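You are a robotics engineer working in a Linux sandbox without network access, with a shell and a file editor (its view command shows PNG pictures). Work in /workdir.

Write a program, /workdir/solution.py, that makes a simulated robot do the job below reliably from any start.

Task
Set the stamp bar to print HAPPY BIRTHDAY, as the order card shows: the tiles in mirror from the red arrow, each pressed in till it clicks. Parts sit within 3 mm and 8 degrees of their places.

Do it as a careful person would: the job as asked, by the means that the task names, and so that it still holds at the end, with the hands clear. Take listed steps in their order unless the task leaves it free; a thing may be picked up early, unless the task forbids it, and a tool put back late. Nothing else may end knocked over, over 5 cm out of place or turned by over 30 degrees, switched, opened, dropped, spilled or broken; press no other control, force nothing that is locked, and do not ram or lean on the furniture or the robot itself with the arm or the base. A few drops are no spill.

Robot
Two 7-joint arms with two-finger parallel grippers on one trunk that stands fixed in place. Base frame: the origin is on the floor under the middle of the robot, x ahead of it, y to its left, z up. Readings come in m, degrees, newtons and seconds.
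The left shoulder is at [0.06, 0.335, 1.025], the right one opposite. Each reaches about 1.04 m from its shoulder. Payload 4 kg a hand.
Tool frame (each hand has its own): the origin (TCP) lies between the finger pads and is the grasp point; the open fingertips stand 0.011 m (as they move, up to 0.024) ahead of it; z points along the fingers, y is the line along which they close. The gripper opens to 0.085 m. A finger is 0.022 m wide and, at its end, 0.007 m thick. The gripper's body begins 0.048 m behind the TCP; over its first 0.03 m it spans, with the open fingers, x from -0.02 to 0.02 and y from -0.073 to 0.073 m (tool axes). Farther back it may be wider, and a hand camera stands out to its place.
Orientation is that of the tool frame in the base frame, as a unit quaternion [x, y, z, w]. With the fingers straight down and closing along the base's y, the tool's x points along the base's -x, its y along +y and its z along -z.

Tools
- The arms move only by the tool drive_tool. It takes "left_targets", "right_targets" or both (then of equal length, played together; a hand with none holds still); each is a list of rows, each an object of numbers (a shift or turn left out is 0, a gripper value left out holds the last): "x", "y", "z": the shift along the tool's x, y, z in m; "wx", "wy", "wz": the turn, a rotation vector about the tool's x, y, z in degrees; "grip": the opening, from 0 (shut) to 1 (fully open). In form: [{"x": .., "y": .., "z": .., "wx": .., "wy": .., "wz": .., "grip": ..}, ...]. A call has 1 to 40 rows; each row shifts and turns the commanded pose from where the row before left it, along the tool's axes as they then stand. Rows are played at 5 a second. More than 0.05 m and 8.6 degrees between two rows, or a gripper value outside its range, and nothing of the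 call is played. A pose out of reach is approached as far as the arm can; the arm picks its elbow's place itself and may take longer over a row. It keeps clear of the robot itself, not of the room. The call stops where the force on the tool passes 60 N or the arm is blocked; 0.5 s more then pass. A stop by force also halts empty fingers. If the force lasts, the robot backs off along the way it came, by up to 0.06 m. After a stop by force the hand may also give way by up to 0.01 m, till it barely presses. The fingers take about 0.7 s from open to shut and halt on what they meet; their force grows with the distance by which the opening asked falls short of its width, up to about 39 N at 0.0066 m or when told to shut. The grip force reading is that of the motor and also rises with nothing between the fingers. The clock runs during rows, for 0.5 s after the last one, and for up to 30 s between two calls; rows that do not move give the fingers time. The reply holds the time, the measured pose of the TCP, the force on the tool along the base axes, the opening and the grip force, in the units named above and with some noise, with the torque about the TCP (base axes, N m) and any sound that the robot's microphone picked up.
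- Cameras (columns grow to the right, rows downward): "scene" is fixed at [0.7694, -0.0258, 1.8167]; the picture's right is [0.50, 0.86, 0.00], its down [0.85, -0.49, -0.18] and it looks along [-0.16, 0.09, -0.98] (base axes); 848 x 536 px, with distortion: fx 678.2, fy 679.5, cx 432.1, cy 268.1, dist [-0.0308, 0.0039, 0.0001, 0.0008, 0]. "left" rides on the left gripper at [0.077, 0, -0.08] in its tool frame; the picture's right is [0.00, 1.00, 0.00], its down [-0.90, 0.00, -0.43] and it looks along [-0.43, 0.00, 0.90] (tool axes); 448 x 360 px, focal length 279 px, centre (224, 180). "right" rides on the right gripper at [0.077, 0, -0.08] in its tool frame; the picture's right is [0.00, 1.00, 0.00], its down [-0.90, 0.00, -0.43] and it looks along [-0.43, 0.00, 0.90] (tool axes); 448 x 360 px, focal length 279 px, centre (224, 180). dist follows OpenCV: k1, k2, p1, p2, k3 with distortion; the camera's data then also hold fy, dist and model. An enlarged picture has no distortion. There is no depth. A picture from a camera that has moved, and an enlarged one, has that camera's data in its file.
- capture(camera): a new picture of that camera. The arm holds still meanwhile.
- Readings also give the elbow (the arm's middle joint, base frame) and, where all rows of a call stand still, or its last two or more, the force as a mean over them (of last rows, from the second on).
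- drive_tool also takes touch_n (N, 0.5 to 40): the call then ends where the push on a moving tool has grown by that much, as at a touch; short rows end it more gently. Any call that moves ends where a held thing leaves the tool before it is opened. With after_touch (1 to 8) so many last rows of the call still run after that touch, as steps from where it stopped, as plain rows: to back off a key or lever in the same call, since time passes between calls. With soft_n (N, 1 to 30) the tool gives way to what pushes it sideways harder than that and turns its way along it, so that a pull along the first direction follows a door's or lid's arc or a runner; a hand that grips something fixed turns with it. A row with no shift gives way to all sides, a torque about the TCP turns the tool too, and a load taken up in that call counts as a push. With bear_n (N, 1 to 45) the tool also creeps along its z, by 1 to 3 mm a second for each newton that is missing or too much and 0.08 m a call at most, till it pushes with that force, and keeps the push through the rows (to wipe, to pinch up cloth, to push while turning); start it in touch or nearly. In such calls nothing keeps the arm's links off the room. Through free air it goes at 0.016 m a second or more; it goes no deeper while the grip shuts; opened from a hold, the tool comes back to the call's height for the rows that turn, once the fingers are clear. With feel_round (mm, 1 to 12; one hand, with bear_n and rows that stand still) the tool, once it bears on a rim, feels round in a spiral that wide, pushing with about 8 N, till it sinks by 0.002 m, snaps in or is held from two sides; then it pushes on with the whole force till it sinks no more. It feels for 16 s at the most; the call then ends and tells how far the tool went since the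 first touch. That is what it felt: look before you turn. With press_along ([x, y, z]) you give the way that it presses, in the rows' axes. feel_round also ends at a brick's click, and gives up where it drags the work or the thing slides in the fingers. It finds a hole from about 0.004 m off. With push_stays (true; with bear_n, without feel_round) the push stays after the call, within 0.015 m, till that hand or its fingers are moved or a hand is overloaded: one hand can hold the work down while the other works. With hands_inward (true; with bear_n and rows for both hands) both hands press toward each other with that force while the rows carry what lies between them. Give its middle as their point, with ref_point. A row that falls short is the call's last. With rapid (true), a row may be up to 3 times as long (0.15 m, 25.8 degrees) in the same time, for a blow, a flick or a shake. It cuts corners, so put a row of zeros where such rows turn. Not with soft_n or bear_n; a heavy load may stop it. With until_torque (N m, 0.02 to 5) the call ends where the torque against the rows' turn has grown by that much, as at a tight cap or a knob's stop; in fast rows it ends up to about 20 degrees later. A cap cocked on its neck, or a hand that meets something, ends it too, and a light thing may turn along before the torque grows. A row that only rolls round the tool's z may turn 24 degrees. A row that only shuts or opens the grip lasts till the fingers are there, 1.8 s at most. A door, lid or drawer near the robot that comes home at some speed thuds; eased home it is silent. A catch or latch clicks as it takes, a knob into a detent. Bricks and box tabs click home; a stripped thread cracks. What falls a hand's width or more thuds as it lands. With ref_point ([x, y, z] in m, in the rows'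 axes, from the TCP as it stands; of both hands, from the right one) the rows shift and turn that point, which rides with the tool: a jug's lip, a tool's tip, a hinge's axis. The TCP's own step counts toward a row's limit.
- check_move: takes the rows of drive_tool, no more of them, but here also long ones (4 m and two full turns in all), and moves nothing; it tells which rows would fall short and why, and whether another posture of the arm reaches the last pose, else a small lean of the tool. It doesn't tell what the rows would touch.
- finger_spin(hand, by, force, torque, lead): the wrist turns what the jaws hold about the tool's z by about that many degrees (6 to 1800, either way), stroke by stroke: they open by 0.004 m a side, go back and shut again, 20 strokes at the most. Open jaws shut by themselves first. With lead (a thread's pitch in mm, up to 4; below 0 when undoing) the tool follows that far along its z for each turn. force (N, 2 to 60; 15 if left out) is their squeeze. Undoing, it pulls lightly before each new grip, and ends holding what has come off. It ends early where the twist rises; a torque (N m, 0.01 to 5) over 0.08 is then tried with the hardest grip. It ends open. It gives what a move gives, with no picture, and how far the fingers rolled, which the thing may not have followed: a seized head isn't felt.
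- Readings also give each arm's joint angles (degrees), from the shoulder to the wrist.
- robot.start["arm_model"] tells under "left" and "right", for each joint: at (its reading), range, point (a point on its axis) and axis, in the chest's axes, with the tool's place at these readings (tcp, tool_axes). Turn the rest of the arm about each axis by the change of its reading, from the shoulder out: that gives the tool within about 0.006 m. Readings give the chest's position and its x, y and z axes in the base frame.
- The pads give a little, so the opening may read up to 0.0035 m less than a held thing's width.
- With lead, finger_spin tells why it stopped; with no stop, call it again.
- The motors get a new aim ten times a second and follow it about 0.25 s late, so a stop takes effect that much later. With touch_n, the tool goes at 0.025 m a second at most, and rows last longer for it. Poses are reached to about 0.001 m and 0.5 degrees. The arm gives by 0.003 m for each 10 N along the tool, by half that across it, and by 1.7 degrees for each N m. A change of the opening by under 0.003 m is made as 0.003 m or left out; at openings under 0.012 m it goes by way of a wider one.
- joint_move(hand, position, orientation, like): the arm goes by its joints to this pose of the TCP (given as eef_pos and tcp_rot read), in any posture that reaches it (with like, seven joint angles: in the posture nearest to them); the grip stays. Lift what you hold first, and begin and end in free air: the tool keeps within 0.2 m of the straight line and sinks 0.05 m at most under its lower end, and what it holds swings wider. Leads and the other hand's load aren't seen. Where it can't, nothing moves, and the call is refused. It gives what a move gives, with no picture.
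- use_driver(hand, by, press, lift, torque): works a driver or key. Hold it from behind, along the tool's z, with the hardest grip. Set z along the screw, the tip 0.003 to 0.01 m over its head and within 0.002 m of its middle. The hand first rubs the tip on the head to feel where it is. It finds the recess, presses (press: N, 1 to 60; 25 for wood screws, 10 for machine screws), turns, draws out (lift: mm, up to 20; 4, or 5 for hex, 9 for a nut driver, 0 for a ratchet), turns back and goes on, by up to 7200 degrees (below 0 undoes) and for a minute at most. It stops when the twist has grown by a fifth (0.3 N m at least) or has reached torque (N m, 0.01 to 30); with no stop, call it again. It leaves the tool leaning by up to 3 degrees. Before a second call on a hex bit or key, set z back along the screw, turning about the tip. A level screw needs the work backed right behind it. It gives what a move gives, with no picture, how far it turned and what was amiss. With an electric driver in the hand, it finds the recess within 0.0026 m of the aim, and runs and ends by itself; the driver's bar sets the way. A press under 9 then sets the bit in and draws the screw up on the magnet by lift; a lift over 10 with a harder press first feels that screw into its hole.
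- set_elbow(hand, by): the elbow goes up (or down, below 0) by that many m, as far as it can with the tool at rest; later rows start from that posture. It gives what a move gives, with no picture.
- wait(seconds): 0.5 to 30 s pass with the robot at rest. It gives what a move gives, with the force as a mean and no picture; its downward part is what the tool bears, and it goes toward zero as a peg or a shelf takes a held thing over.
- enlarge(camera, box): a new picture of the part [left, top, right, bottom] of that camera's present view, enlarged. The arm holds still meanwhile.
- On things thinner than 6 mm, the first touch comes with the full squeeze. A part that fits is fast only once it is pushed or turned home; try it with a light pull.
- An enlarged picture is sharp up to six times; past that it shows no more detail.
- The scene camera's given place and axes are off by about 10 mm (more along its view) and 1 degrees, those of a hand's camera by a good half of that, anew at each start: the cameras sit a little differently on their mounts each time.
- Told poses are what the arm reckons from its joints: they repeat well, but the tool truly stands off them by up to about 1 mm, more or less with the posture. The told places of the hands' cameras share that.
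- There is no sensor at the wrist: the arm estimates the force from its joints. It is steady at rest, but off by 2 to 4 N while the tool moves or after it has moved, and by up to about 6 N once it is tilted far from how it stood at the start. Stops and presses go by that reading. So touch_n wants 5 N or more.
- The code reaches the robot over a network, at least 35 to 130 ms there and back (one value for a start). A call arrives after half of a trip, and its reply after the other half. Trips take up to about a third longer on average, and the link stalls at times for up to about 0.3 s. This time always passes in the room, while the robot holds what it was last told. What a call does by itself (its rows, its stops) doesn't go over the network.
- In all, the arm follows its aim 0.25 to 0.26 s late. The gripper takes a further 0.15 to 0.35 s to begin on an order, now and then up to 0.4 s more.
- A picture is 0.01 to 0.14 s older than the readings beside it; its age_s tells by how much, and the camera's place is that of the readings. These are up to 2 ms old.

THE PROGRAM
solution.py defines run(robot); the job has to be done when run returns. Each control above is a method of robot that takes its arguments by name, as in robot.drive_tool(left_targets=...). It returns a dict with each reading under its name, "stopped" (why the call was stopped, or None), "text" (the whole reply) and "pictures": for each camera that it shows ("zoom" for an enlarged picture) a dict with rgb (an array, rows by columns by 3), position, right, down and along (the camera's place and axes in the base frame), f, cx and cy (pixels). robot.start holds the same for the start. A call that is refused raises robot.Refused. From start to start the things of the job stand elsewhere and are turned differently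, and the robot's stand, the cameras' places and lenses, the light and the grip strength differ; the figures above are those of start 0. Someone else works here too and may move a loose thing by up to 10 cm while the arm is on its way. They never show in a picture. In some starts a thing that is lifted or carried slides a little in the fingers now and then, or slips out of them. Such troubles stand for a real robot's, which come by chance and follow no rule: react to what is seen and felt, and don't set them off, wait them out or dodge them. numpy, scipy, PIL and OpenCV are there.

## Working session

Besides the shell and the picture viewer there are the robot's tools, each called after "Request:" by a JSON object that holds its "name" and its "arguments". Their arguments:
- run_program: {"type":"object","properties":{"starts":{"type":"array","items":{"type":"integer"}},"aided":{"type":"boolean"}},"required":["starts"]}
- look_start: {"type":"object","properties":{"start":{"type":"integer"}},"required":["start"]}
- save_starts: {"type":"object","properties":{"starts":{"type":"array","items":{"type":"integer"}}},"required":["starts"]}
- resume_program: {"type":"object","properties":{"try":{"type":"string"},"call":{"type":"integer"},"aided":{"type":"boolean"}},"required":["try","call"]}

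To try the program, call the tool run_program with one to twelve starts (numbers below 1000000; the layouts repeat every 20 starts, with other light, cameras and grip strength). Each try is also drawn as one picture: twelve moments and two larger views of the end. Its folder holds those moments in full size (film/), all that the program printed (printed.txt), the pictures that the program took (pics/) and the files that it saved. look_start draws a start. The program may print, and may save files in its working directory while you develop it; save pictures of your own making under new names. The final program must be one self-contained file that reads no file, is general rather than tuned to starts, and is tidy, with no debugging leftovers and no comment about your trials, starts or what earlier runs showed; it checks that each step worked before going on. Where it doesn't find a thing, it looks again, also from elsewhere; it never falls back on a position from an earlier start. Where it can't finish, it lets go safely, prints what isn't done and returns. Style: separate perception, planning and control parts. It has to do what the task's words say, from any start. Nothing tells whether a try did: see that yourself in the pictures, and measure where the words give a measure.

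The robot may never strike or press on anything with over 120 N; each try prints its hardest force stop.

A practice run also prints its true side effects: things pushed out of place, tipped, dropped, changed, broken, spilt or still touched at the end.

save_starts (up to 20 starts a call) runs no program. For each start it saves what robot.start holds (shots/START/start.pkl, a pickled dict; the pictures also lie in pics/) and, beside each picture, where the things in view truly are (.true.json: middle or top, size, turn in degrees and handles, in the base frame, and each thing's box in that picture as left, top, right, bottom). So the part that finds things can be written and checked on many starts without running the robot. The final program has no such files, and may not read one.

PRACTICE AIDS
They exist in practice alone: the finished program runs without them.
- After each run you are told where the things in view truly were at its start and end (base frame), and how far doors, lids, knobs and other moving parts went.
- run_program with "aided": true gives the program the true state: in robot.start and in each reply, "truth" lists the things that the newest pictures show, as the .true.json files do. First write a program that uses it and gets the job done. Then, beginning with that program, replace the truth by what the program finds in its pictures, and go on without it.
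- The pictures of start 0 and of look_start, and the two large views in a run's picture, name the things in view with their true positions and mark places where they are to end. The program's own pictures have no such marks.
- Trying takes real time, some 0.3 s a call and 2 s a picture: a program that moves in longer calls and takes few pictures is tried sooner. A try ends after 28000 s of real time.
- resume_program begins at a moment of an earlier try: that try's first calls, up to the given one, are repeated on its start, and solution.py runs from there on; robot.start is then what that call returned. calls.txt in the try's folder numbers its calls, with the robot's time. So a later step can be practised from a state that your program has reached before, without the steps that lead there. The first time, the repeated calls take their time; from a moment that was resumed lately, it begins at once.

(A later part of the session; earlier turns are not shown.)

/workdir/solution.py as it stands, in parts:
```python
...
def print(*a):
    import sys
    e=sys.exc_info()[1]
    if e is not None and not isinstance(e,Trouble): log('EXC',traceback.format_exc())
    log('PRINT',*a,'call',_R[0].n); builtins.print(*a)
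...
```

```bash
cd /workdir && cat src/30_control.py src/14_table.py
```

```text
# =============================================================================
# Control: the hands
# =============================================================================

SURVEY_Z = 1.10
SQUARE_POSTURE = [0.0, 0.0, 0.0, 90.0, 0.0, 90.0, 0.0]         # joint angles: upper arm upright, forearm level
SETTLING_ROWS = 2                              # still rows after a move, so that the next picture is true


class Trouble(Exception):
    """A step did not go as planned; place is where things should be looked at again."""

    def __init__(self, message, place=None):
        super().__init__(message)
        self.place = place


def rows_along(start, path):
    """drive_tool's rows for a list of tool poses."""
    rows = []
    for a, b in zip([start, *path], path):
        step = inverse(a) @ b
        values = [*step[:3, 3], *np.degrees(rotation_vector(step[:3, :3]))]
        rows.append(dict(zip(("x", "y", "z", "wx", "wy", "wz"), map(float, values))))
    return rows


class Hand:
    """One arm with its gripper and camera."""

    def __init__(self, robot, name):
        self.robot, self.name, self.side = robot, name, SIDES[HANDS.index(name)]
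        self.camera = Camera()
        self.offset = np.zeros(3)              # from the pose as read to the pose as the last picture had it
        self.clicks = self.pops = 0            # heard so far: a tile going home, and one coming loose again
        self.tangled = False                   # whether a way was barred only by the arm's present posture
        self.note(robot.start)
        first = View(robot.start["pictures"][name], self.camera)
        self.lens, self.focal = inverse(self.pose) @ first.told, first.f

    def note(self, reply):
        def reading(key):
            return reply[f"{self.name}_{key}"]

        self.pose = pose_of(reading("eef_pos") + self.offset, Rotation.from_quat(reading("tcp_rot")).as_matrix())
        self.opening, self.clock = reading("grip_width"), reply["t"]
        self.joints = list(reading("joint angles"))
        self.roll = self.side * self.joints[6]
        self.clicks += any(word in str(reply.get("heard")) for word in ("snap", "click"))
        self.pops += "pop" in str(reply.get("heard"))

    def drive(self, rows, **options):
        reply = self.robot.drive_tool(**{f"{self.name}_targets": rows}, **options)
        self.note(reply)
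        if reply["stopped"] and "touch_n" not in options:
            self.note(self.robot.wait(seconds=0.5))        # fingers that have lost a tile shut meanwhile
        return reply["stopped"]

    def follow(self, path, opening=None, **options):
        """Goes through the poses, which are a row apart; tells why it was stopped, if it was."""
        while True:
            path = leg(self.pose, path[0]) + path[1:]
            rows = rows_along(self.pose, path[:40])
            if opening is not None:
                rows[0]["grip"] = float(opening / FULL_OPENING)
            stopped = self.drive(rows, **options)
            if stopped or len(path) <= 40:
                return stopped
            path = path[40:]

    def go(self, path, opening=None):
        """Like follow, where nothing should be in the way."""
        stopped = self.follow(path + path[-1:] * SETTLING_ROWS, opening)
        distance, angle = gap_between(self.pose, path[-1])
        if stopped or distance > 0.015 or angle > 5.0:
            raise Trouble(f"the {self.name} hand did not arrive ({stopped or 'out of reach'})")

    def move(self, *goals, opening=None):
        """Goes straight from goal to goal."""
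        self.go(way_through([self.pose, *goals]), opening)

    def feel_toward(self, goal, force):
        """Goes slowly toward the goal; tells whether it touched something."""
        return bool(self.follow(leg(self.pose, goal), touch_n=force))

    def press(self):
        """Pushes straight down, ever harder, until something clicks; tells whether it did."""
        heard = self.clicks
        for depth in (0.020, 0.030, 0.044):    # the arm gives, so depth makes force
            low, eased = shifted(self.pose, -depth * Z), shifted(self.pose, -1.5 * MM * Z)
            if self.follow([low, low, low, eased], touch_n=40.0) or self.clicks > heard:
                break
        return self.clicks > heard

    def can_follow(self, path):
        stride = -(-len(path) // 40)
        rows = rows_along(self.pose, path[::-stride][::-1])
        verdict = self.robot.check_move(**{f"{self.name}_targets": rows})["text"]
        self.tangled |= "fall short" in verdict and "another posture of the arm reaches" in verdict
        return "fall short" not in verdict

    def wrist_oddities(self):
        """Whether the wrist is twisted far about the forearm, and whether it is bent backward."""
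        return abs(self.joints[4]) > 90.0, self.joints[5] < 0.0

    def untangle(self):
        """From over the square pose's place, takes every joint to the middle of its range.

        A twisted wrist is turned while it is straight, for then the hand does not swing.
        """
        def swung_forward(tool, degrees):
            return backed(pose_of(backed(tool, WRIST_TO_TCP)[:3, 3], about(Y, -degrees) @ tool[:3, :3]), -WRIST_TO_TCP)

        square = square_pose(self.side)
        with contextlib.suppress(self.robot.Refused):
            self.note(self.robot.set_elbow(hand=self.name, by=0.2))
            if any(self.wrist_oddities()):
                self.go_by_joints(swung_forward(self.pose, 90.0), [*self.joints[:5], 0.0, self.joints[6]])
                self.go_by_joints(swung_forward(square, 75.0), [*SQUARE_POSTURE[:5], 15.0, 0.0])
            self.go_by_joints(square, SQUARE_POSTURE)

    def go_by_joints(self, tool, like):
        self.note(self.robot.joint_move(hand=self.name, position=tool[:3, 3].tolist(), like=like,
                                        orientation=Rotation.from_matrix(tool[:3, :3]).as_quat().tolist()))

    def grip(self, opening):
        self.drive([{"grip": float(opening / FULL_OPENING)}])

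    def let_go(self, opening):
        self.grip(opening)
        self.follow(leg(self.pose, backed(self.pose, READY)) + [backed(self.pose, READY)] * SETTLING_ROWS)

    def picture(self, box=WHOLE):
        reply = self.robot.enlarge(camera=self.name, box=[float(edge) for edge in box])
        return View(reply["pictures"]["zoom"], self.camera)

    def place_lens(self):
        """Measures the camera's told place on the hand again. After half a turn the readings' bias cancels."""
        self.lens[:3, 3] = (self.lens + inverse(self.pose) @ self.picture().told)[:3, 3] / 2.0

    def view(self, box=WHOLE):
        """A picture that knows what the fingers hide. It also steadies the hand's pose."""
        view = self.picture(box)
        seen_at = view.told @ inverse(self.lens)
        self.offset = np.clip(self.offset + seen_at[:3, 3] - self.pose[:3, 3], -1.5 * MM, 1.5 * MM)
        self.pose = seen_at
        fingers = bodies_of_hand(self.opening)[:4]
        view.blockers = [(self.pose, grown(box, rounding + 1.3 * MM)) for _, box, rounding, _ in fingers]
        return view

    def aimed_at(self, point, axes, distance):
        """The tool pose with these axes from which the camera sees the point well above the fingers."""
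        sight = axes @ self.lens[:3, :3] @ unit(np.array([0.0, -0.2, 1.0]))
        return pose_of(point - distance * sight - axes @ self.lens[:3, 3], axes)

    def zoom_on(self, point, span):
        """An enlarged view that is about span high at the point."""
        local = carry(inverse(self.pose @ self.lens @ self.camera.mount), point)
        depth = max(local[2], 0.02)
        half = PICTURE / 2.0 * np.clip(span * self.focal / depth / PICTURE[1], 1.0 / 6.0, 1.0)
        middle = np.clip(PICTURE / 2.0 + self.focal * local[:2] / depth, half, PICTURE - half)
        return self.view([*(middle - half), *(middle + half)])


def rest_pose(side):
    return pose_of([0.33, 0.48 * side, SURVEY_Z], fingers_down(180.0))


def square_pose(side):
    return pose_of(SHOULDER * [1.0, side, 1.0] + [FOREARM, 0.0, UPPER_ARM - WRIST_TO_TCP], fingers_down(180.0))


class Arms:
    """Gets the hands about: both at once high over the table, else one at a time with the other at rest."""

    def __init__(self, robot, table):
        self.robot, self.table = robot, table
        self.hands = [Hand(robot, name) for name in HANDS]
        self.busy = None
        self.wary = 0                          # grows when a way turns out not to be clear

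    def move_both(self, goals, unwind=False):
        """Takes both hands straight to their goals, open; unwind brings the wrists to the middle of their range."""
        legs = []
        for hand, goal in zip(self.hands, goals):
            options = [leg(hand.pose, goal, turns) for turns in ((0, -1, 1) if unwind else (0,))]
            legs.append(min(options, key=lambda path: abs(
                np.unwrap([hand.roll, *posture(hand.side, np.array(path))[3]], period=360.0)[-1])))
        count = max(map(len, legs)) + SETTLING_ROWS
        left, right = (rows_along(hand.pose, path + path[-1:] * (count - len(path)))
                       for hand, path in zip(self.hands, legs))
        left[0]["grip"] = right[0]["grip"] = 1.0
        for k in range(0, count, 40):
            reply = self.robot.drive_tool(left_targets=left[k:k + 40], right_targets=right[k:k + 40])
            for hand in self.hands:
                hand.note(reply)
            if reply["stopped"]:
                raise Trouble(f"the hands were stopped ({reply['stopped']})")

    def rest_both(self, unwind=False):
        self.move_both([rest_pose(side) for side in SIDES], unwind)

    def use(self, side):
        """That hand, with the other one out of its way."""
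        if self.busy is not None and self.busy.side != side:
            self.rest()
        self.busy = self.hands[SIDES.index(side)]
        return self.busy

    def rest(self):
        if self.busy is not None:
            self.travel(self.busy, rest_pose(self.busy.side))
            self.busy = None

    def travel(self, hand, goal, opening=None, held=None, then=(), obstacles=None):
        """Takes the hand to the goal by a clear way. then: poses that it must be able to go on to."""
        obstacles = obstacles or Obstacles(self.table)
        bodies = held.bodies if held else bodies_of_hand(max(hand.opening, opening or 0.0))
        areas = self.table.turning_areas() if held else []

        def find_way():
            ways = routes(hand.side, hand.pose, hand.roll, goal, obstacles, bodies, self.wary, areas)
            return next((way for way in ways if hand.can_follow(way + list(then))), None)

        hand.tangled = any(hand.wrist_oddities())
        path = None if all(hand.wrist_oddities()) and not held else find_way()
        if path is None and hand.tangled:
            self.untangle(hand, obstacles, bodies)
            path = find_way()
        if path is None:
            raise Trouble(f"the {hand.name} hand finds no way")
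        try:
            hand.go(path, opening)
        except Trouble:
            self.wary += held is None or hand.opening > held.width / 2.0
            raise

    def untangle(self, hand, obstacles, bodies):
        """Takes the hand up to where the arm can safely change its posture, and does so."""
        ways = ways_out(hand.side, hand.pose, square_pose(hand.side)[:3, 3], obstacles, bodies)
        if way := next(filter(hand.can_follow, itertools.islice(ways, 60)), None):
            hand.go(way)
            hand.untangle()

    def step_aside(self, hand, point):
        """Moves the hand a little, so that its camera sees the point from elsewhere."""
        obstacles, bodies = Obstacles(self.table), bodies_of_hand(hand.opening)
        tools = np.array([shifted(hand.pose, 0.08 * about(Z, way) @ X) for way in range(0, 360, 45)])
        sights = np.array([carry(inverse(tool @ hand.lens), point) for tool in tools])
        costs = (strain(hand.side, tools) + 10.0 * ((sights[:, :2] / sights[:, 2:] + [0.0, 0.2]) ** 2).sum(axis=1)
                 + [blindness(tool, point, obstacles) for tool in tools])
        costs[obstacles.room(hand.side, tools, bodies) < TRAVEL_ROOM] = np.inf
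        if not np.isfinite(costs.min()):
            raise Trouble(f"the {hand.name} hand has no second place to look from")
        self.travel(hand, tools[costs.argmin()], obstacles=obstacles)

    def look_at(self, hand, points, yaws, distance, held=None, slant=0.0):
        """Brings the camera to bear on the easiest of the points, at one of the yaws; if it can, at such a slant."""
        obstacles, bodies = Obstacles(self.table), held.bodies if held else bodies_of_hand(hand.opening)
        leans = [np.eye(3)] + [about(about(Z, way) @ X, lean) for way in range(0, 360, 45) for lean in (15, 30)]
        tools = np.array([hand.aimed_at(point, lean @ fingers_down(yaw), distance)
                          for point in points for yaw in yaws for lean in leans])
        slants = tilt_of(tools @ hand.lens)
        costs = effort(hand.side, tools) + (slants / 40.0) ** 2 + np.clip(slant - slants, 0.0, None) / 3.0
        costs += np.abs(posture(hand.side, tools)[3] - hand.roll) / 300.0
        for k in np.argsort(costs)[:40]:
            if np.isfinite(costs[k]) and obstacles.room(hand.side, tools[k], bodies)[0] > TRAVEL_ROOM:
                return self.travel(hand, tools[k], held=held, obstacles=obstacles)
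        raise Trouble(f"the {hand.name} hand has no place to look from")


def with_tall_things_filled_in(cloud, table_z):
    """Tall things show only in part from above, so each is taken for a full column."""
    heights = cloud[:, 2] - table_z
    low, tall, middling = cloud[heights <= 0.14], cloud[heights > 0.14], cloud[heights > 0.045, :2]
    tall = tall[cKDTree(tall[:, :2]).query_ball_point(tall[:, :2], 0.05, return_length=True) >= 20]
    if not len(tall):
        return low
    around = 0.012 * np.array([about(Z, turn)[:2, 0] for turn in range(0, 360, 60)])
    base = [middling[cKDTree(tall[:, :2]).query(middling)[0] < 0.04], (tall[:, None, :2] + around).reshape(-1, 2)]
    base = thinned(np.vstack(base), 0.012)
    levels = np.linspace(table_z + 0.02, max(np.percentile(tall[:, 2], 98) + 0.01, table_z + 0.28), 18)
    return np.vstack([low, *(np.column_stack([base, np.full(len(base), z)]) for z in levels)])


TILE_POINTS = np.vstack([box_edge_samples(box, 3.0 * MM)[:, 0] for box in (TILE_BODY, TILE_FOOT, TILE_RELIEF)])
BAR_POINTS = np.array(list(itertools.product(np.linspace(*BAR_BOX[:, 0], 87), np.linspace(*BAR_BOX[:, 1], 7), [0.0])))


@dataclass
class Table:
    """What is known of the table and of the things on it."""
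    z: float = TABLE_Z
    bar: np.ndarray = None
    filled: set = field(default_factory=set)
    tiles: list = field(default_factory=list)          # the loose ones
    cloud: np.ndarray = None                           # edge points of everything else
    phantoms: list = field(default_factory=list)       # sightings that a closer look did not bear out
    ground: list = field(default_factory=list)         # places where a tile has lain
    bad_spots: list = field(default_factory=list)      # places that would not take a tile

    def seat(self, slot):
        return self.bar @ seat_in_bar(slot)

    def inland(self, leeway=0.0):
        """The area round the bar, as (low corner, high corner), where a dropped tile has no edge to bounce over."""
        return grown(self.bar[:2, 3] + [[-0.02, -0.25], [0.12, 0.25]], leeway)

    def turning_areas(self):
        """Where a carried tile is best turned: anywhere inland, or else over one of a few places there."""
        places = self.bar[:2, 3] + list(itertools.product((-0.02, -0.06), (0.0, 0.1, -0.1, 0.2, -0.2)))
        return [self.inland(), self.inland(0.05), *zip(places, places)]

    def set_tiles(self):
        return [Tile(self.seat(slot), TEXT[slot], checked=True) for slot in self.filled]

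    def note_tile(self, tile):
        """Enters a sighting in place of the earlier ones of that tile, unless it only shows less of the same."""
        known = self.tile_at(tile.middle)
        if known and known.letter and not tile.letter and np.linalg.norm(known.middle - tile.middle) < 0.007:
            return
        if all(np.linalg.norm(tile.middle - other.middle) > 0.012 for other in self.set_tiles()):
            self.tiles = [t for t in self.tiles if np.linalg.norm(t.middle - tile.middle) > 0.015] + [tile]
            if tile.sure:
                self.cloud = self.cloud[~tile.touches(self.cloud)]
                self.ground.append(tile.middle[:2])

    def doubt(self, slot):
        """Takes the slot's tile for a loose one until it has been looked at again."""
        self.filled.discard(slot)
        self.note_tile(Tile(self.seat(slot), TEXT[slot], 1.2))

    def adopt(self, tile, slot):
        """Takes a loose tile that sits in its slot for a set one. It shows where the bar is by now."""
        self.forget(tile)
        self.filled.add(slot)
        self.bar = shifted(self.bar, (tile.pose - self.seat(slot))[:3, 3] * [1.0, 1.0, 0.0])

    def is_news(self, tile):
        """Whether a sighting adds to what is known, and is not one that has twice proved false."""
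        if known := self.tile_at(tile.middle):
            return tile.quality > known.quality and not (known.checked and known.letter)
        alike = [np.linalg.norm(tile.middle - t.middle) < 0.008 and tile.letter == t.letter for t in self.phantoms]
        return sum(alike) < 2 and all(np.linalg.norm(tile.middle - t.middle) > 0.012 for t in self.set_tiles())

    def sits_in(self, tile, slot):
        """Whether the tile stands in its slot and at most wants pressing. On the bar's top it would stand higher."""
        seat = self.seat(slot)
        offset, angle = carry(inverse(seat), tile.pose[:3, 3]), gap_between(tile.pose, seat)[1]
        if TEXT[slot] in HALF_TURN_ALIKE:
            angle = min(angle, 180.0 - angle)
        return tile.letter == TEXT[slot] and angle < 10.0 and np.linalg.norm(offset / [9.0, 9.0, 4.5]) < MM

    def doubtful_tiles(self):
        """Loose tiles that may turn out to bear another letter than is known of them, the likeliest first."""
        known = [tile.letter for tile in self.tiles + self.set_tiles()]
        blank = [tile for tile in self.tiles if tile.letter is None]
        misread = [tile for tile in self.tiles if tile.letter and not tile.checked and (
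            tile.quality < 1.0 or known.count(tile.letter) > max(TEXT.count(tile.letter), 1))]
        return sorted(blank, key=lambda tile: -tile.quality) + sorted(misread, key=lambda tile: tile.quality)

    def tile_at(self, point):
        near = [t for t in self.tiles if np.linalg.norm(t.middle - point) < 0.016]
        return min(near, key=lambda t: np.linalg.norm(t.middle - point), default=None)

    def forget(self, tile):
        self.tiles = [t for t in self.tiles if t is not tile]

    def shows_flat(self, point):
        """Whether the survey found only flat things, such as the card's print, round the point."""
        heights = self.cloud[np.linalg.norm(self.cloud[:, :2] - point[:2], axis=1) < 0.01, 2] - self.z
        heights = heights[heights < 0.06]
        return len(heights) >= 5 and np.percentile(heights, 80) < 0.013

    def known_points(self, without=None, with_bar=True):
        """Points on the tiles and the bar."""
        tiles = [t for t in self.tiles if t.sure and t is not without] + (self.set_tiles() if with_bar else [])
        bar = carry(self.bar, BAR_POINTS if with_bar else BAR_POINTS[:0])
        return np.vstack([bar, *(carry(t.pose, TILE_POINTS) for t in tiles)])

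    def unexplained(self, spots):
        """The spots that no tile with a known letter accounts for."""
        known = np.reshape([t.middle for t in self.tiles + self.set_tiles() if t.letter], (-1, 3))
        return spots[~(np.linalg.norm(spots[:, None] - known, axis=2) < 0.021).any(axis=1)]
```

```bash
cd /workdir && cat dev/build.py && python dev/build.py && wc solution.py && grep -n -i -E "open\(|pickle|truth|debug|TODO|trial|start [0-9]|run [0-9]|print\(|import " solution.py && awk 'length>125' solution.py | wc -l && python - <<'E'
import ast,re
src=open('/workdir/solution.py').read()
t=ast.parse(src)
names=[]
for n in ast.walk(t):
    if isinstance(n,(ast.FunctionDef,ast.ClassDef)): names.append(n.name)
for n in t.body:
    if isinstance(n,ast.Assign):
        for x in ast.walk(n.targets[0]):
            if isinstance(x,ast.Name): names.append(x.id)
    if isinstance(n,(ast.Import,ast.ImportFrom)):
        names+= [a.asname or a.name for a in n.names]
print('used once:',[n for n in names if len(re.findall(r'\b'+n+r'\b',src))<2])
import collections
top=[n.name for n in t.body if isinstance(n,(ast.FunctionDef,ast.ClassDef))]
print('dups',[k for k,v in collections.Counter(top).items() if v>1])
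# unused args / locals
for f in ast.walk(t):
    if isinstance(f,ast.FunctionDef):
        used={x.id for x in ast.walk(f) if isinstance(x,ast.Name) and isinstance(x.ctx,ast.Load)}
        st={x.id for x in ast.walk(f) if isinstance(x,ast.Name) and isinstance(x.ctx,ast.Store)}|{a.arg for a in f.args.args}
        u=[s for s in st-used if s not in('_','self','cls')]
        if u: print(f.name,u)
E
```

```text
"""build.py [extra.py ...]: src/*.py (+ dev extras) -> solution.py"""
import glob,sys
s=''.join(open(f).read() for f in sorted(glob.glob('/workdir/src/*.py')))
for f in sys.argv[1:]: s+='\n'+open(f).read()
open('/workdir/solution.py','w').write(s.rstrip()+'\n')
compile(s,'solution.py','exec'); print(len(s.split('\n')),'lines')
2780 lines
  2779  16839 138531 solution.py
10:import contextlib
11:import copy
12:import functools
13:import itertools
14:from dataclasses import dataclass, field, replace
16:import cv2
17:import numpy as np
18:from scipy import ndimage
19:from scipy.linalg import block_diag
20:from scipy.optimize import least_squares
21:from scipy.spatial import ConvexHull, cKDTree
22:from scipy.spatial.transform import Rotation
2221:            print(f"calibrating: {trouble}")
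2496:            print(f"{name}: {trouble}")
2760:                print(f"setting the tile aside: {trouble}")
2777:            print(f"Gave up: {trouble}")
2779:    print(f"Not done: {missing}" if missing else "The bar is set: every tile has been pressed home.")
0
used once: ['run']
dups []
letter_guesses ['u']
touch_bar ['sightings']
proofread ['table']
```

```bash
cd /workdir && cat src/21_grasps.py
```

```text
# =============================================================================
# Planning: how to take a tile and where to put it
# =============================================================================

READY = 0.038                                  # the hand waits this far short of a tile
LIFT = 0.012                                   # a tile is first lifted straight up by this
HOVER = 0.040                                  # and is looked at this far over its place
FINGER_PLAY = 0.009                            # opening beyond a tile's width
PAD_OUTLINE = np.array([[side * x, 0.0, z] for side in (-1, 1)
                        for x, z in [(8.5, 23.5), (10.3, 22.8)] + [(11.0, z) for z in range(21, -6, -2)]]) * MM


@dataclass(eq=False)
class Grasp:
    tool: np.ndarray            # the tool's pose in the frame of what it holds
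    width: float
    cost: float = 0.0
    square: bool = True         # whether the pads lie flat on two of the tile's faces

    @property
    def opening(self):
        return self.width + FINGER_PLAY

    def holds_at(self, opening):
        """Whether fingers that halt at this opening have the tile as planned."""
        if self.square:
            return abs(opening - self.width) < 2.5 * MM
        return TILE_BODY[1, 0] < opening < self.opening - 3.0 * MM

    @property
    def bodies(self):
        """The hand's parts with the tile held."""
        return bodies_of_hand(self.width, inverse(self.tool))


@functools.cache
def all_grasps():
    """Grips across the tile's length and width, from all round, at several depths and offsets."""
    grasps = []
    for closing, pitch, depth, offset in itertools.product(
            (Y, -Y, X, -X), range(-180, 180, 10), (2.5, 0.5, -1.5), (0.0, -2.5, 2.5, -4.5, 4.5)):
        along = about(closing, pitch) @ -Z
        tip = TILE_BODY.mean(axis=0) + (depth * along + offset * np.cross(closing, Z)) * MM
        tool = pose_of(tip - FINGERTIP * along, np.column_stack([np.cross(closing, along), closing, along]))
        cost = 0.09 * (2.5 - depth) ** 2 + 0.04 * offset ** 2
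        grasps.append(Grasp(tool, 2.0 * np.abs(closing) @ TILE_BODY[1], cost))
    return grasps


def rough_grasps(tile):
    """Grips from any side, however the tile is turned: good enough to bring it out of a tight place."""
    grasps = []
    for yaw, pitch in itertools.product(range(0, 360, 12), range(-60, 61, 6)):
        axes = tile.pose[:3, :3].T @ fingers_down(yaw, pitch)
        spread = (TILE_CORNERS - TILE_BODY.mean(axis=0)) @ axes[:, 1]
        offset = [0.0, (spread.min() + spread.max()) / 2.0, 2.0 * MM - FINGERTIP]
        skew = np.degrees(np.arccos(min(np.abs(axes[:, 1]).max(), 1.0)))
        grasps.append(Grasp(pose_of(TILE_BODY.mean(axis=0) + axes @ offset, axes), np.ptp(spread), skew / 15.0, False))
    return grasps


def seating_cost(tools, slot, filled, leeway=0.0):
    """Cost of holding a tile so (tool poses in the seat's frame) to set it; infinite if the pads are in the way.

    A pad that reaches past the tile's side comes down on the tile next to it.
    """
    pads = np.einsum("nij,pj->npi", tools[:, :3, :3], PAD_OUTLINE) + tools[:, None, :3, 3]
    ways = [way for way in (1, -1) if slot - way in filled]
    low_x = np.where(pads[..., 2] < MM, pads[..., 0], 0.0)
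    reach = np.max([0.0 * low_x] + [way * low_x for way in ways], axis=(0, 2))
    overhang = np.maximum(reach - (11.2 if len(ways) == 2 else 10.3) * MM, 0.0)
    depth = -pads[..., 2].min(axis=1)
    costs = (tilt_of(tools) / 16.0) ** 2 + 6.0 * overhang / MM + (len(ways) == 2) * np.maximum(depth / MM - 5.0, 0.0)
    fits = (np.abs(tools[:, 1, 1]) > 0.9) & (tilt_of(tools) < 36.0) & (overhang <= leeway)
    return np.where(fits & (depth < -TILE_BODY[0, 2] - 2 * MM + 2 * leeway), costs, np.inf)


def approach(tool):
    """The poses that the hand passes in taking a tile, or in putting it down."""
    lifted = shifted(tool, LIFT * Z)
    return np.array([tool, backed(tool, READY / 2), backed(tool, READY), lifted, backed(lifted, READY - LIFT)])


def hovering(tool, over_bar):
    """Where a held tile is looked at before it goes down. Over the bar, the hand stands aside to show the slot."""
    return shifted(tool, HOVER * Z - (0.028 * unit(tool[:3, 0] * [1.0, 1.0, 0.0]) if over_bar else 0.0))


def wriggle(tool):
    """Poses that work a tile's foot through the slot's bevelled mouth, which catches on a straight push."""
    heights = [6.5, 5.5, 4.5, 3.5] + [2.5] * 9
    circling = [1.3 * about(Z, 60.0 * k)[:, 0] + height * Z for k, height in enumerate(heights)]
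    return [shifted(tool, step * MM) for step in [8.0 * Z, *circling, 2.5 * Z]]


def crowding(side, tools, opening, obstacles, for_fingers=None):
    """A cost that grows as the hand comes near other things; infinite if it would strike them."""
    bodies = bodies_of_hand(opening)
    fingers = (for_fingers or obstacles).room(side, tools, bodies[:4]).min()
    rest = obstacles.room(side, tools, bodies[4:]).min()
    if fingers < -1.0 * MM or rest < 0.0:
        return np.inf
    return 4.0 * np.exp(-fingers / (2.5 * MM)) + 6.0 * (1.0 - rest / FAR) ** 3


def blindness(tool, point, obstacles):
    """A cost for a tool pose from which something may hide the point from the hand's camera."""
    eye = carry(tool, LENS_PLACE)
    sight = point + unit(eye - point) * np.linspace(0.05, np.linalg.norm(eye - point), 12)[:, None]
    return 5.0 * (obstacles.tree.query(sight)[0].min() < 0.014)


def effort(side, tools):
    return strain(side, tools) + (tilt_of(tools) / 32.0) ** 2


@dataclass(eq=False)
class Goal:
    """A place for a tile: a slot, or a free spot on the table."""
    pose: np.ndarray            # in the bar's frame for a slot, else in the base frame
    slot: int = None
    cost: float = 0.0

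    def place(self, table):
        return self.pose if self.slot is None else table.bar @ self.pose


@dataclass
class Plan:
    side: float
    grasp: Grasp
    goal: Goal
    cost: float


def slot_goals(slot):
    turns = (0.0, 180.0) if TEXT[slot] in HALF_TURN_ALIKE else (0.0,)
    return [Goal(seat_in_bar(slot) @ pose_of(axes=about(Z, turn)), slot) for turn in turns]


def free_spots(table, tile, count=14):
    """(place, cost) of bare spots that lie among the bar and the tiles' places, and so are on the table."""
    known, heights = table.known_points(without=tile), table.cloud[:, 2] - table.z
    hull = ConvexHull([*table.ground, *carry(table.bar, corners(BAR_BOX))[:, :2]]).equations
    spots = np.array(list(itertools.product(*(np.arange(low, high, 0.012) for low, high in WORK_AREA.T))))
    outside = (spots @ hull[:, :2].T + hull[:, 2]).max(axis=1)
    spots, outside = spots[outside < 0.01], outside[outside < 0.01]

    def distance_to(points):
        return cKDTree(points[:, :2]).query(spots)[0]

    solid = distance_to(np.vstack([known, table.cloud[heights > 0.02], *table.bad_spots]))
    high = distance_to(table.cloud[heights > 0.05])
    around = cKDTree(table.cloud[:, :2]).query_ball_point(spots, 0.028)
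    uneven = [np.clip(heights[some] / 0.008 - 0.4, 0.0, 1.0).sum() / 15.0 + min(len(some) / 12.0, 2.5) for some in around]
    outlying = np.linalg.norm(spots - np.clip(spots, *table.inland(0.04)), axis=1)
    costs = (np.clip((0.055 - solid) / 0.015, 0.0, None) ** 2 + np.clip((0.15 - high) / 0.035, 0.0, None) ** 2
             + uneven + (outlying / 0.06) ** 2 + 5.0 * np.linalg.norm(spots - table.bar[:2, 3], axis=1)
             + 30.0 * np.clip(spots[:, 0] - table.bar[0, 3] - 0.1, 0.0, None) + 200.0 * np.clip(outside + 0.005, 0.0, None))
    costs[(solid < 0.033) | (high < 0.06)] = np.inf
    chosen = []
    for k in np.argsort(costs):
        if len(chosen) < count and costs[k] < 12.0 and all(np.linalg.norm(spots[k] - s) > 0.04 for s, _ in chosen):
            chosen.append((spots[k], costs[k]))
    return chosen


def resting_goals(table, tile, stances):
    """Ways to set a tile down on the table in one of the stances, which are (axes, cost)."""
    def resting(spot, axes):
        pose = pose_of([*spot, 0.0], axes)
        return shifted(pose, (table.z - lowest_point(pose)) * Z)

    return [Goal(resting(spot, about(Z, yaw) @ axes), None, cost + extra)
            for spot, cost in free_spots(table, tile) for axes, extra in stances for yaw in range(0, 360, 30)]


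class Planner:
    """Chooses hand, grasp and goal for one tile.

    barred lists (side, tool pose) where a hand has failed; stops, where the tile has been set down before.
    """

    def __init__(self, table, tile, slot, barred=(), stops=()):
        self.table, self.tile, self.slot, self.barred, self.stops = table, tile, slot, barred, stops
        self.obstacles = Obstacles(table, without=tile)
        self.beside_bar = Obstacles(table, without=tile, with_bar=False)

    def hand_costs(self, side, tools):
        """effort, plus a dear price near poses at which that hand has already failed."""
        costs = effort(side, tools)
        for other_side, pose in self.barred:
            near = np.linalg.norm(tools[..., :3, 3] - pose[:3, 3], axis=-1) < 0.02
            alike = np.einsum("...ij,ij", tools[..., :3, :3], pose[:3, :3]) > 1.0 + 2.0 * np.cos(np.radians(15.0))
            costs = costs + 12.0 * (near & alike) * (side == other_side)
        return costs

    def placing_costs(self, side, grasps, goals, leeway=0.0):
        """Costs, by grasp and goal, of all but the crowding at the goal."""
        tools = np.array([grasp.tool for grasp in grasps])
        costs = self.hand_costs(side, np.array([goal.place(self.table) for goal in goals]) @ tools[:, None])
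        for k, goal in enumerate(goals):
            costs[:, k] += goal.cost
            if goal.slot is None:
                costs[:, k] += sum(3.0 + 5.0 * (np.linalg.norm(goal.pose[:3, 3] - stop) < 0.03) for stop in self.stops)
            else:
                in_seat = inverse(seat_in_bar(goal.slot)) @ goal.pose @ tools
                costs[:, k] += seating_cost(in_seat, goal.slot, self.table.filled, leeway)
        return costs

    def crowding_at(self, side, grasp, goal):
        tool = goal.place(self.table) @ grasp.tool
        tools = [tool, backed(tool, READY), hovering(tool, goal.slot is not None)]
        if not np.isfinite(strain(side, np.array(tools))).all():
            return np.inf
        return crowding(side, tools, grasp.opening, self.obstacles, None if goal.slot is None else self.beside_bar)

    def cheapest(self, side, grasps, goals, costs, taking, best):
        """The cheapest plan, or best if there is none cheaper; taking gives a grasp's further cost."""
        looked = 0
        for flat in np.argsort(costs, axis=None):
            i, k = np.unravel_index(flat, costs.shape)
            if costs[i, k] >= (best.cost - 0.1 if best else 100.0) or looked > 150:
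                break
            cost = costs[i, k] + taking(side, grasps[i])
            if cost < (best.cost if best else np.inf):
                looked += 1
                cost += self.crowding_at(side, grasps[i], goals[k])
                if cost < (best.cost if best else np.inf):
                    best = Plan(side, grasps[i], goals[k], cost)
        return best

    def setting_cost(self):
        """The least that it takes to set a held tile in the slot; infinite if no hand has room there."""
        grasps, goals, best = all_grasps(), slot_goals(self.slot), None
        for side in SIDES:
            best = self.cheapest(side, grasps, goals, self.placing_costs(side, grasps, goals), lambda *_: 0.0, best)
        return best.cost if best else np.inf

    def onward_costs(self, poses):
        """What it takes to bring the tile to its slot in one go, from each of these poses on a free spot."""
        grasps, goals, onward = all_grasps(), slot_goals(self.slot), np.full(len(poses), 60.0)
        for side in SIDES:
            costs = self.placing_costs(side, grasps, goals) + [[grasp.cost] for grasp in grasps]
            for i, k in zip(*np.unravel_index(np.argsort(costs, axis=None)[:60], costs.shape)):
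                total = costs[i, k] + effort(side, poses @ grasps[i].tool)
                if (total < onward).any():
                    onward = np.minimum(onward, total + self.crowding_at(side, grasps[i], goals[k]))
        return onward

    def stances(self):
        """(axes, cost) of the ways to lie that the tile may be turned to."""
        return [(np.eye(3), 8.0)] + [(about(Y, turn), 14.0) for turn in (-90.0, 90.0) if self.tile.tilt > 100.0]

    def refuges(self):
        """Ways to set the tile down as it lies; the better a hand can turn it from there, the cheaper."""
        goals = resting_goals(self.table, self.tile, [(self.tile.pose[:3, :3], 40.0)])
        tools = np.array([grasp.tool for grasp in all_grasps() if grasp.cost == 0.0])
        turned = np.array([pose_of(axes=axes) for axes, _ in self.stances()])[:, None] @ tools
        tools = tools[((tilt_of(turned) < 61.0) & (turned[..., 2, 0] > -0.01)).any(axis=0)]
        for goal in goals:
            goal.cost += min(20.0, *(effort(side, goal.pose @ tools).min() for side in SIDES))
        return goals

    def parking_goals(self):
        """Ways to set the tile down so that it is a step nearer to its slot."""
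        goals = resting_goals(self.table, self.tile, self.stances())
        upright = [goal for goal in goals if goal.pose[2, 2] > 0.9]
        if self.slot is not None and upright:
            for goal, cost in zip(upright, self.onward_costs(np.array([goal.pose for goal in upright]))):
                goal.cost += cost
        return goals

    def options(self, square=True):
        """Ever longer ways to the slot, each as (least cost, grasps, function that lists the goals)."""
        if square and self.slot is not None:
            yield 0.0, all_grasps(), lambda: slot_goals(self.slot)
        if square:
            yield 9.0, all_grasps(), self.parking_goals
        yield 40.0, rough_grasps(self.tile), self.refuges

    def plan(self, hands):
        """The best plan for the tile as it lies, or None. hands: (present tool pose, cost of using it) by side."""
        @functools.cache
        def taking(side, grasp):
            tools = approach(self.tile.pose @ grasp.tool)
            if not np.isfinite(strain(side, tools)).all():
                return np.inf
            return (crowding(side, tools, grasp.opening, self.obstacles)
                    + blindness(tools[2], self.tile.middle, self.obstacles))

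        best = None
        for least, grasps, listing in self.options():
            if best and best.cost < least:
                break
            goals, tools = listing(), self.tile.pose @ np.array([grasp.tool for grasp in grasps])
            for side, (present, extra) in hands.items():
                costs = self.hand_costs(side, tools) + [grasp.cost + extra for grasp in grasps]
                costs += np.abs(posture(side, tools)[3] - posture(side, present)[3]) / 300.0
                usable = np.nonzero(np.isfinite(costs))[0]
                if len(usable) and goals:
                    some = [grasps[i] for i in usable]
                    costs = costs[usable, None] + self.placing_costs(side, some, goals)
                    best = self.cheapest(side, some, goals, costs, taking, best)
        return best

    def plan_held(self, side, grasp):
        """The best goal for the tile as it is held, or None."""
        best = None
        for least, _, listing in self.options(grasp.square):
            if not (best and best.cost < least) and (goals := listing()):
                costs = self.placing_costs(side, [grasp], goals, 2.0 * MM)
                best = self.cheapest(side, [grasp], goals, costs, lambda *_: 0.0, best)
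        return best


def bar_move(table, slot):
    """The shortest move of the bar that gives a hand room at the slot: (side, grasp, shift), or None."""
    obstacles, upper_part = Obstacles(table, with_bar=False), BAR_BOX + [8 * MM * Z, 0.0 * Z]
    grasps = [Grasp(pose_of([x, 0.0, FINGERTIP - 0.012], fingers_down(yaw)), np.ptp(BAR_BOX[:, 1]), 20.0 * abs(x))
              for x in SLOT_X[3:-3] for yaw in (0.0, 180.0)]

    def setting_cost(bar, k):
        return Planner(replace(table, bar=bar, filled=table.filled | set(range(k))), None, k).setting_cost()

    def holding_cost(bars, side, grasp):
        tools = np.array([*(bars @ grasp.tool), *(backed(bars[k] @ grasp.tool, READY) for k in (0, -1))])
        return grasp.cost + effort(side, tools).max() + crowding(side, tools, grasp.opening, obstacles)

    for distance in (0.02, 0.033, 0.046, 0.07, 0.1):
        moves = []
        for shift in (distance * about(Z, way) @ X for way in range(0, 360, 30)):
            bars = np.array([shifted(table.bar, share * shift) for share in np.linspace(0.0, 1.0, 6)])
            gaps = obstacles.gaps(bars, upper_part, 0.0)
            if gaps.min() > min(gaps[0], 6 * MM) - MM and np.isfinite(cost := setting_cost(bars[-1], slot)):
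                cost += min(setting_cost(bars[-1], len(TEXT) - 1), 20.0)
                moves += [(cost + holding_cost(bars, side, grasp), side, grasp, shift)
                          for side in SIDES for grasp in grasps]
        cost, *move = min(moves, key=lambda move: move[0], default=[np.inf])
        if np.isfinite(cost):
            return move
    return None
```

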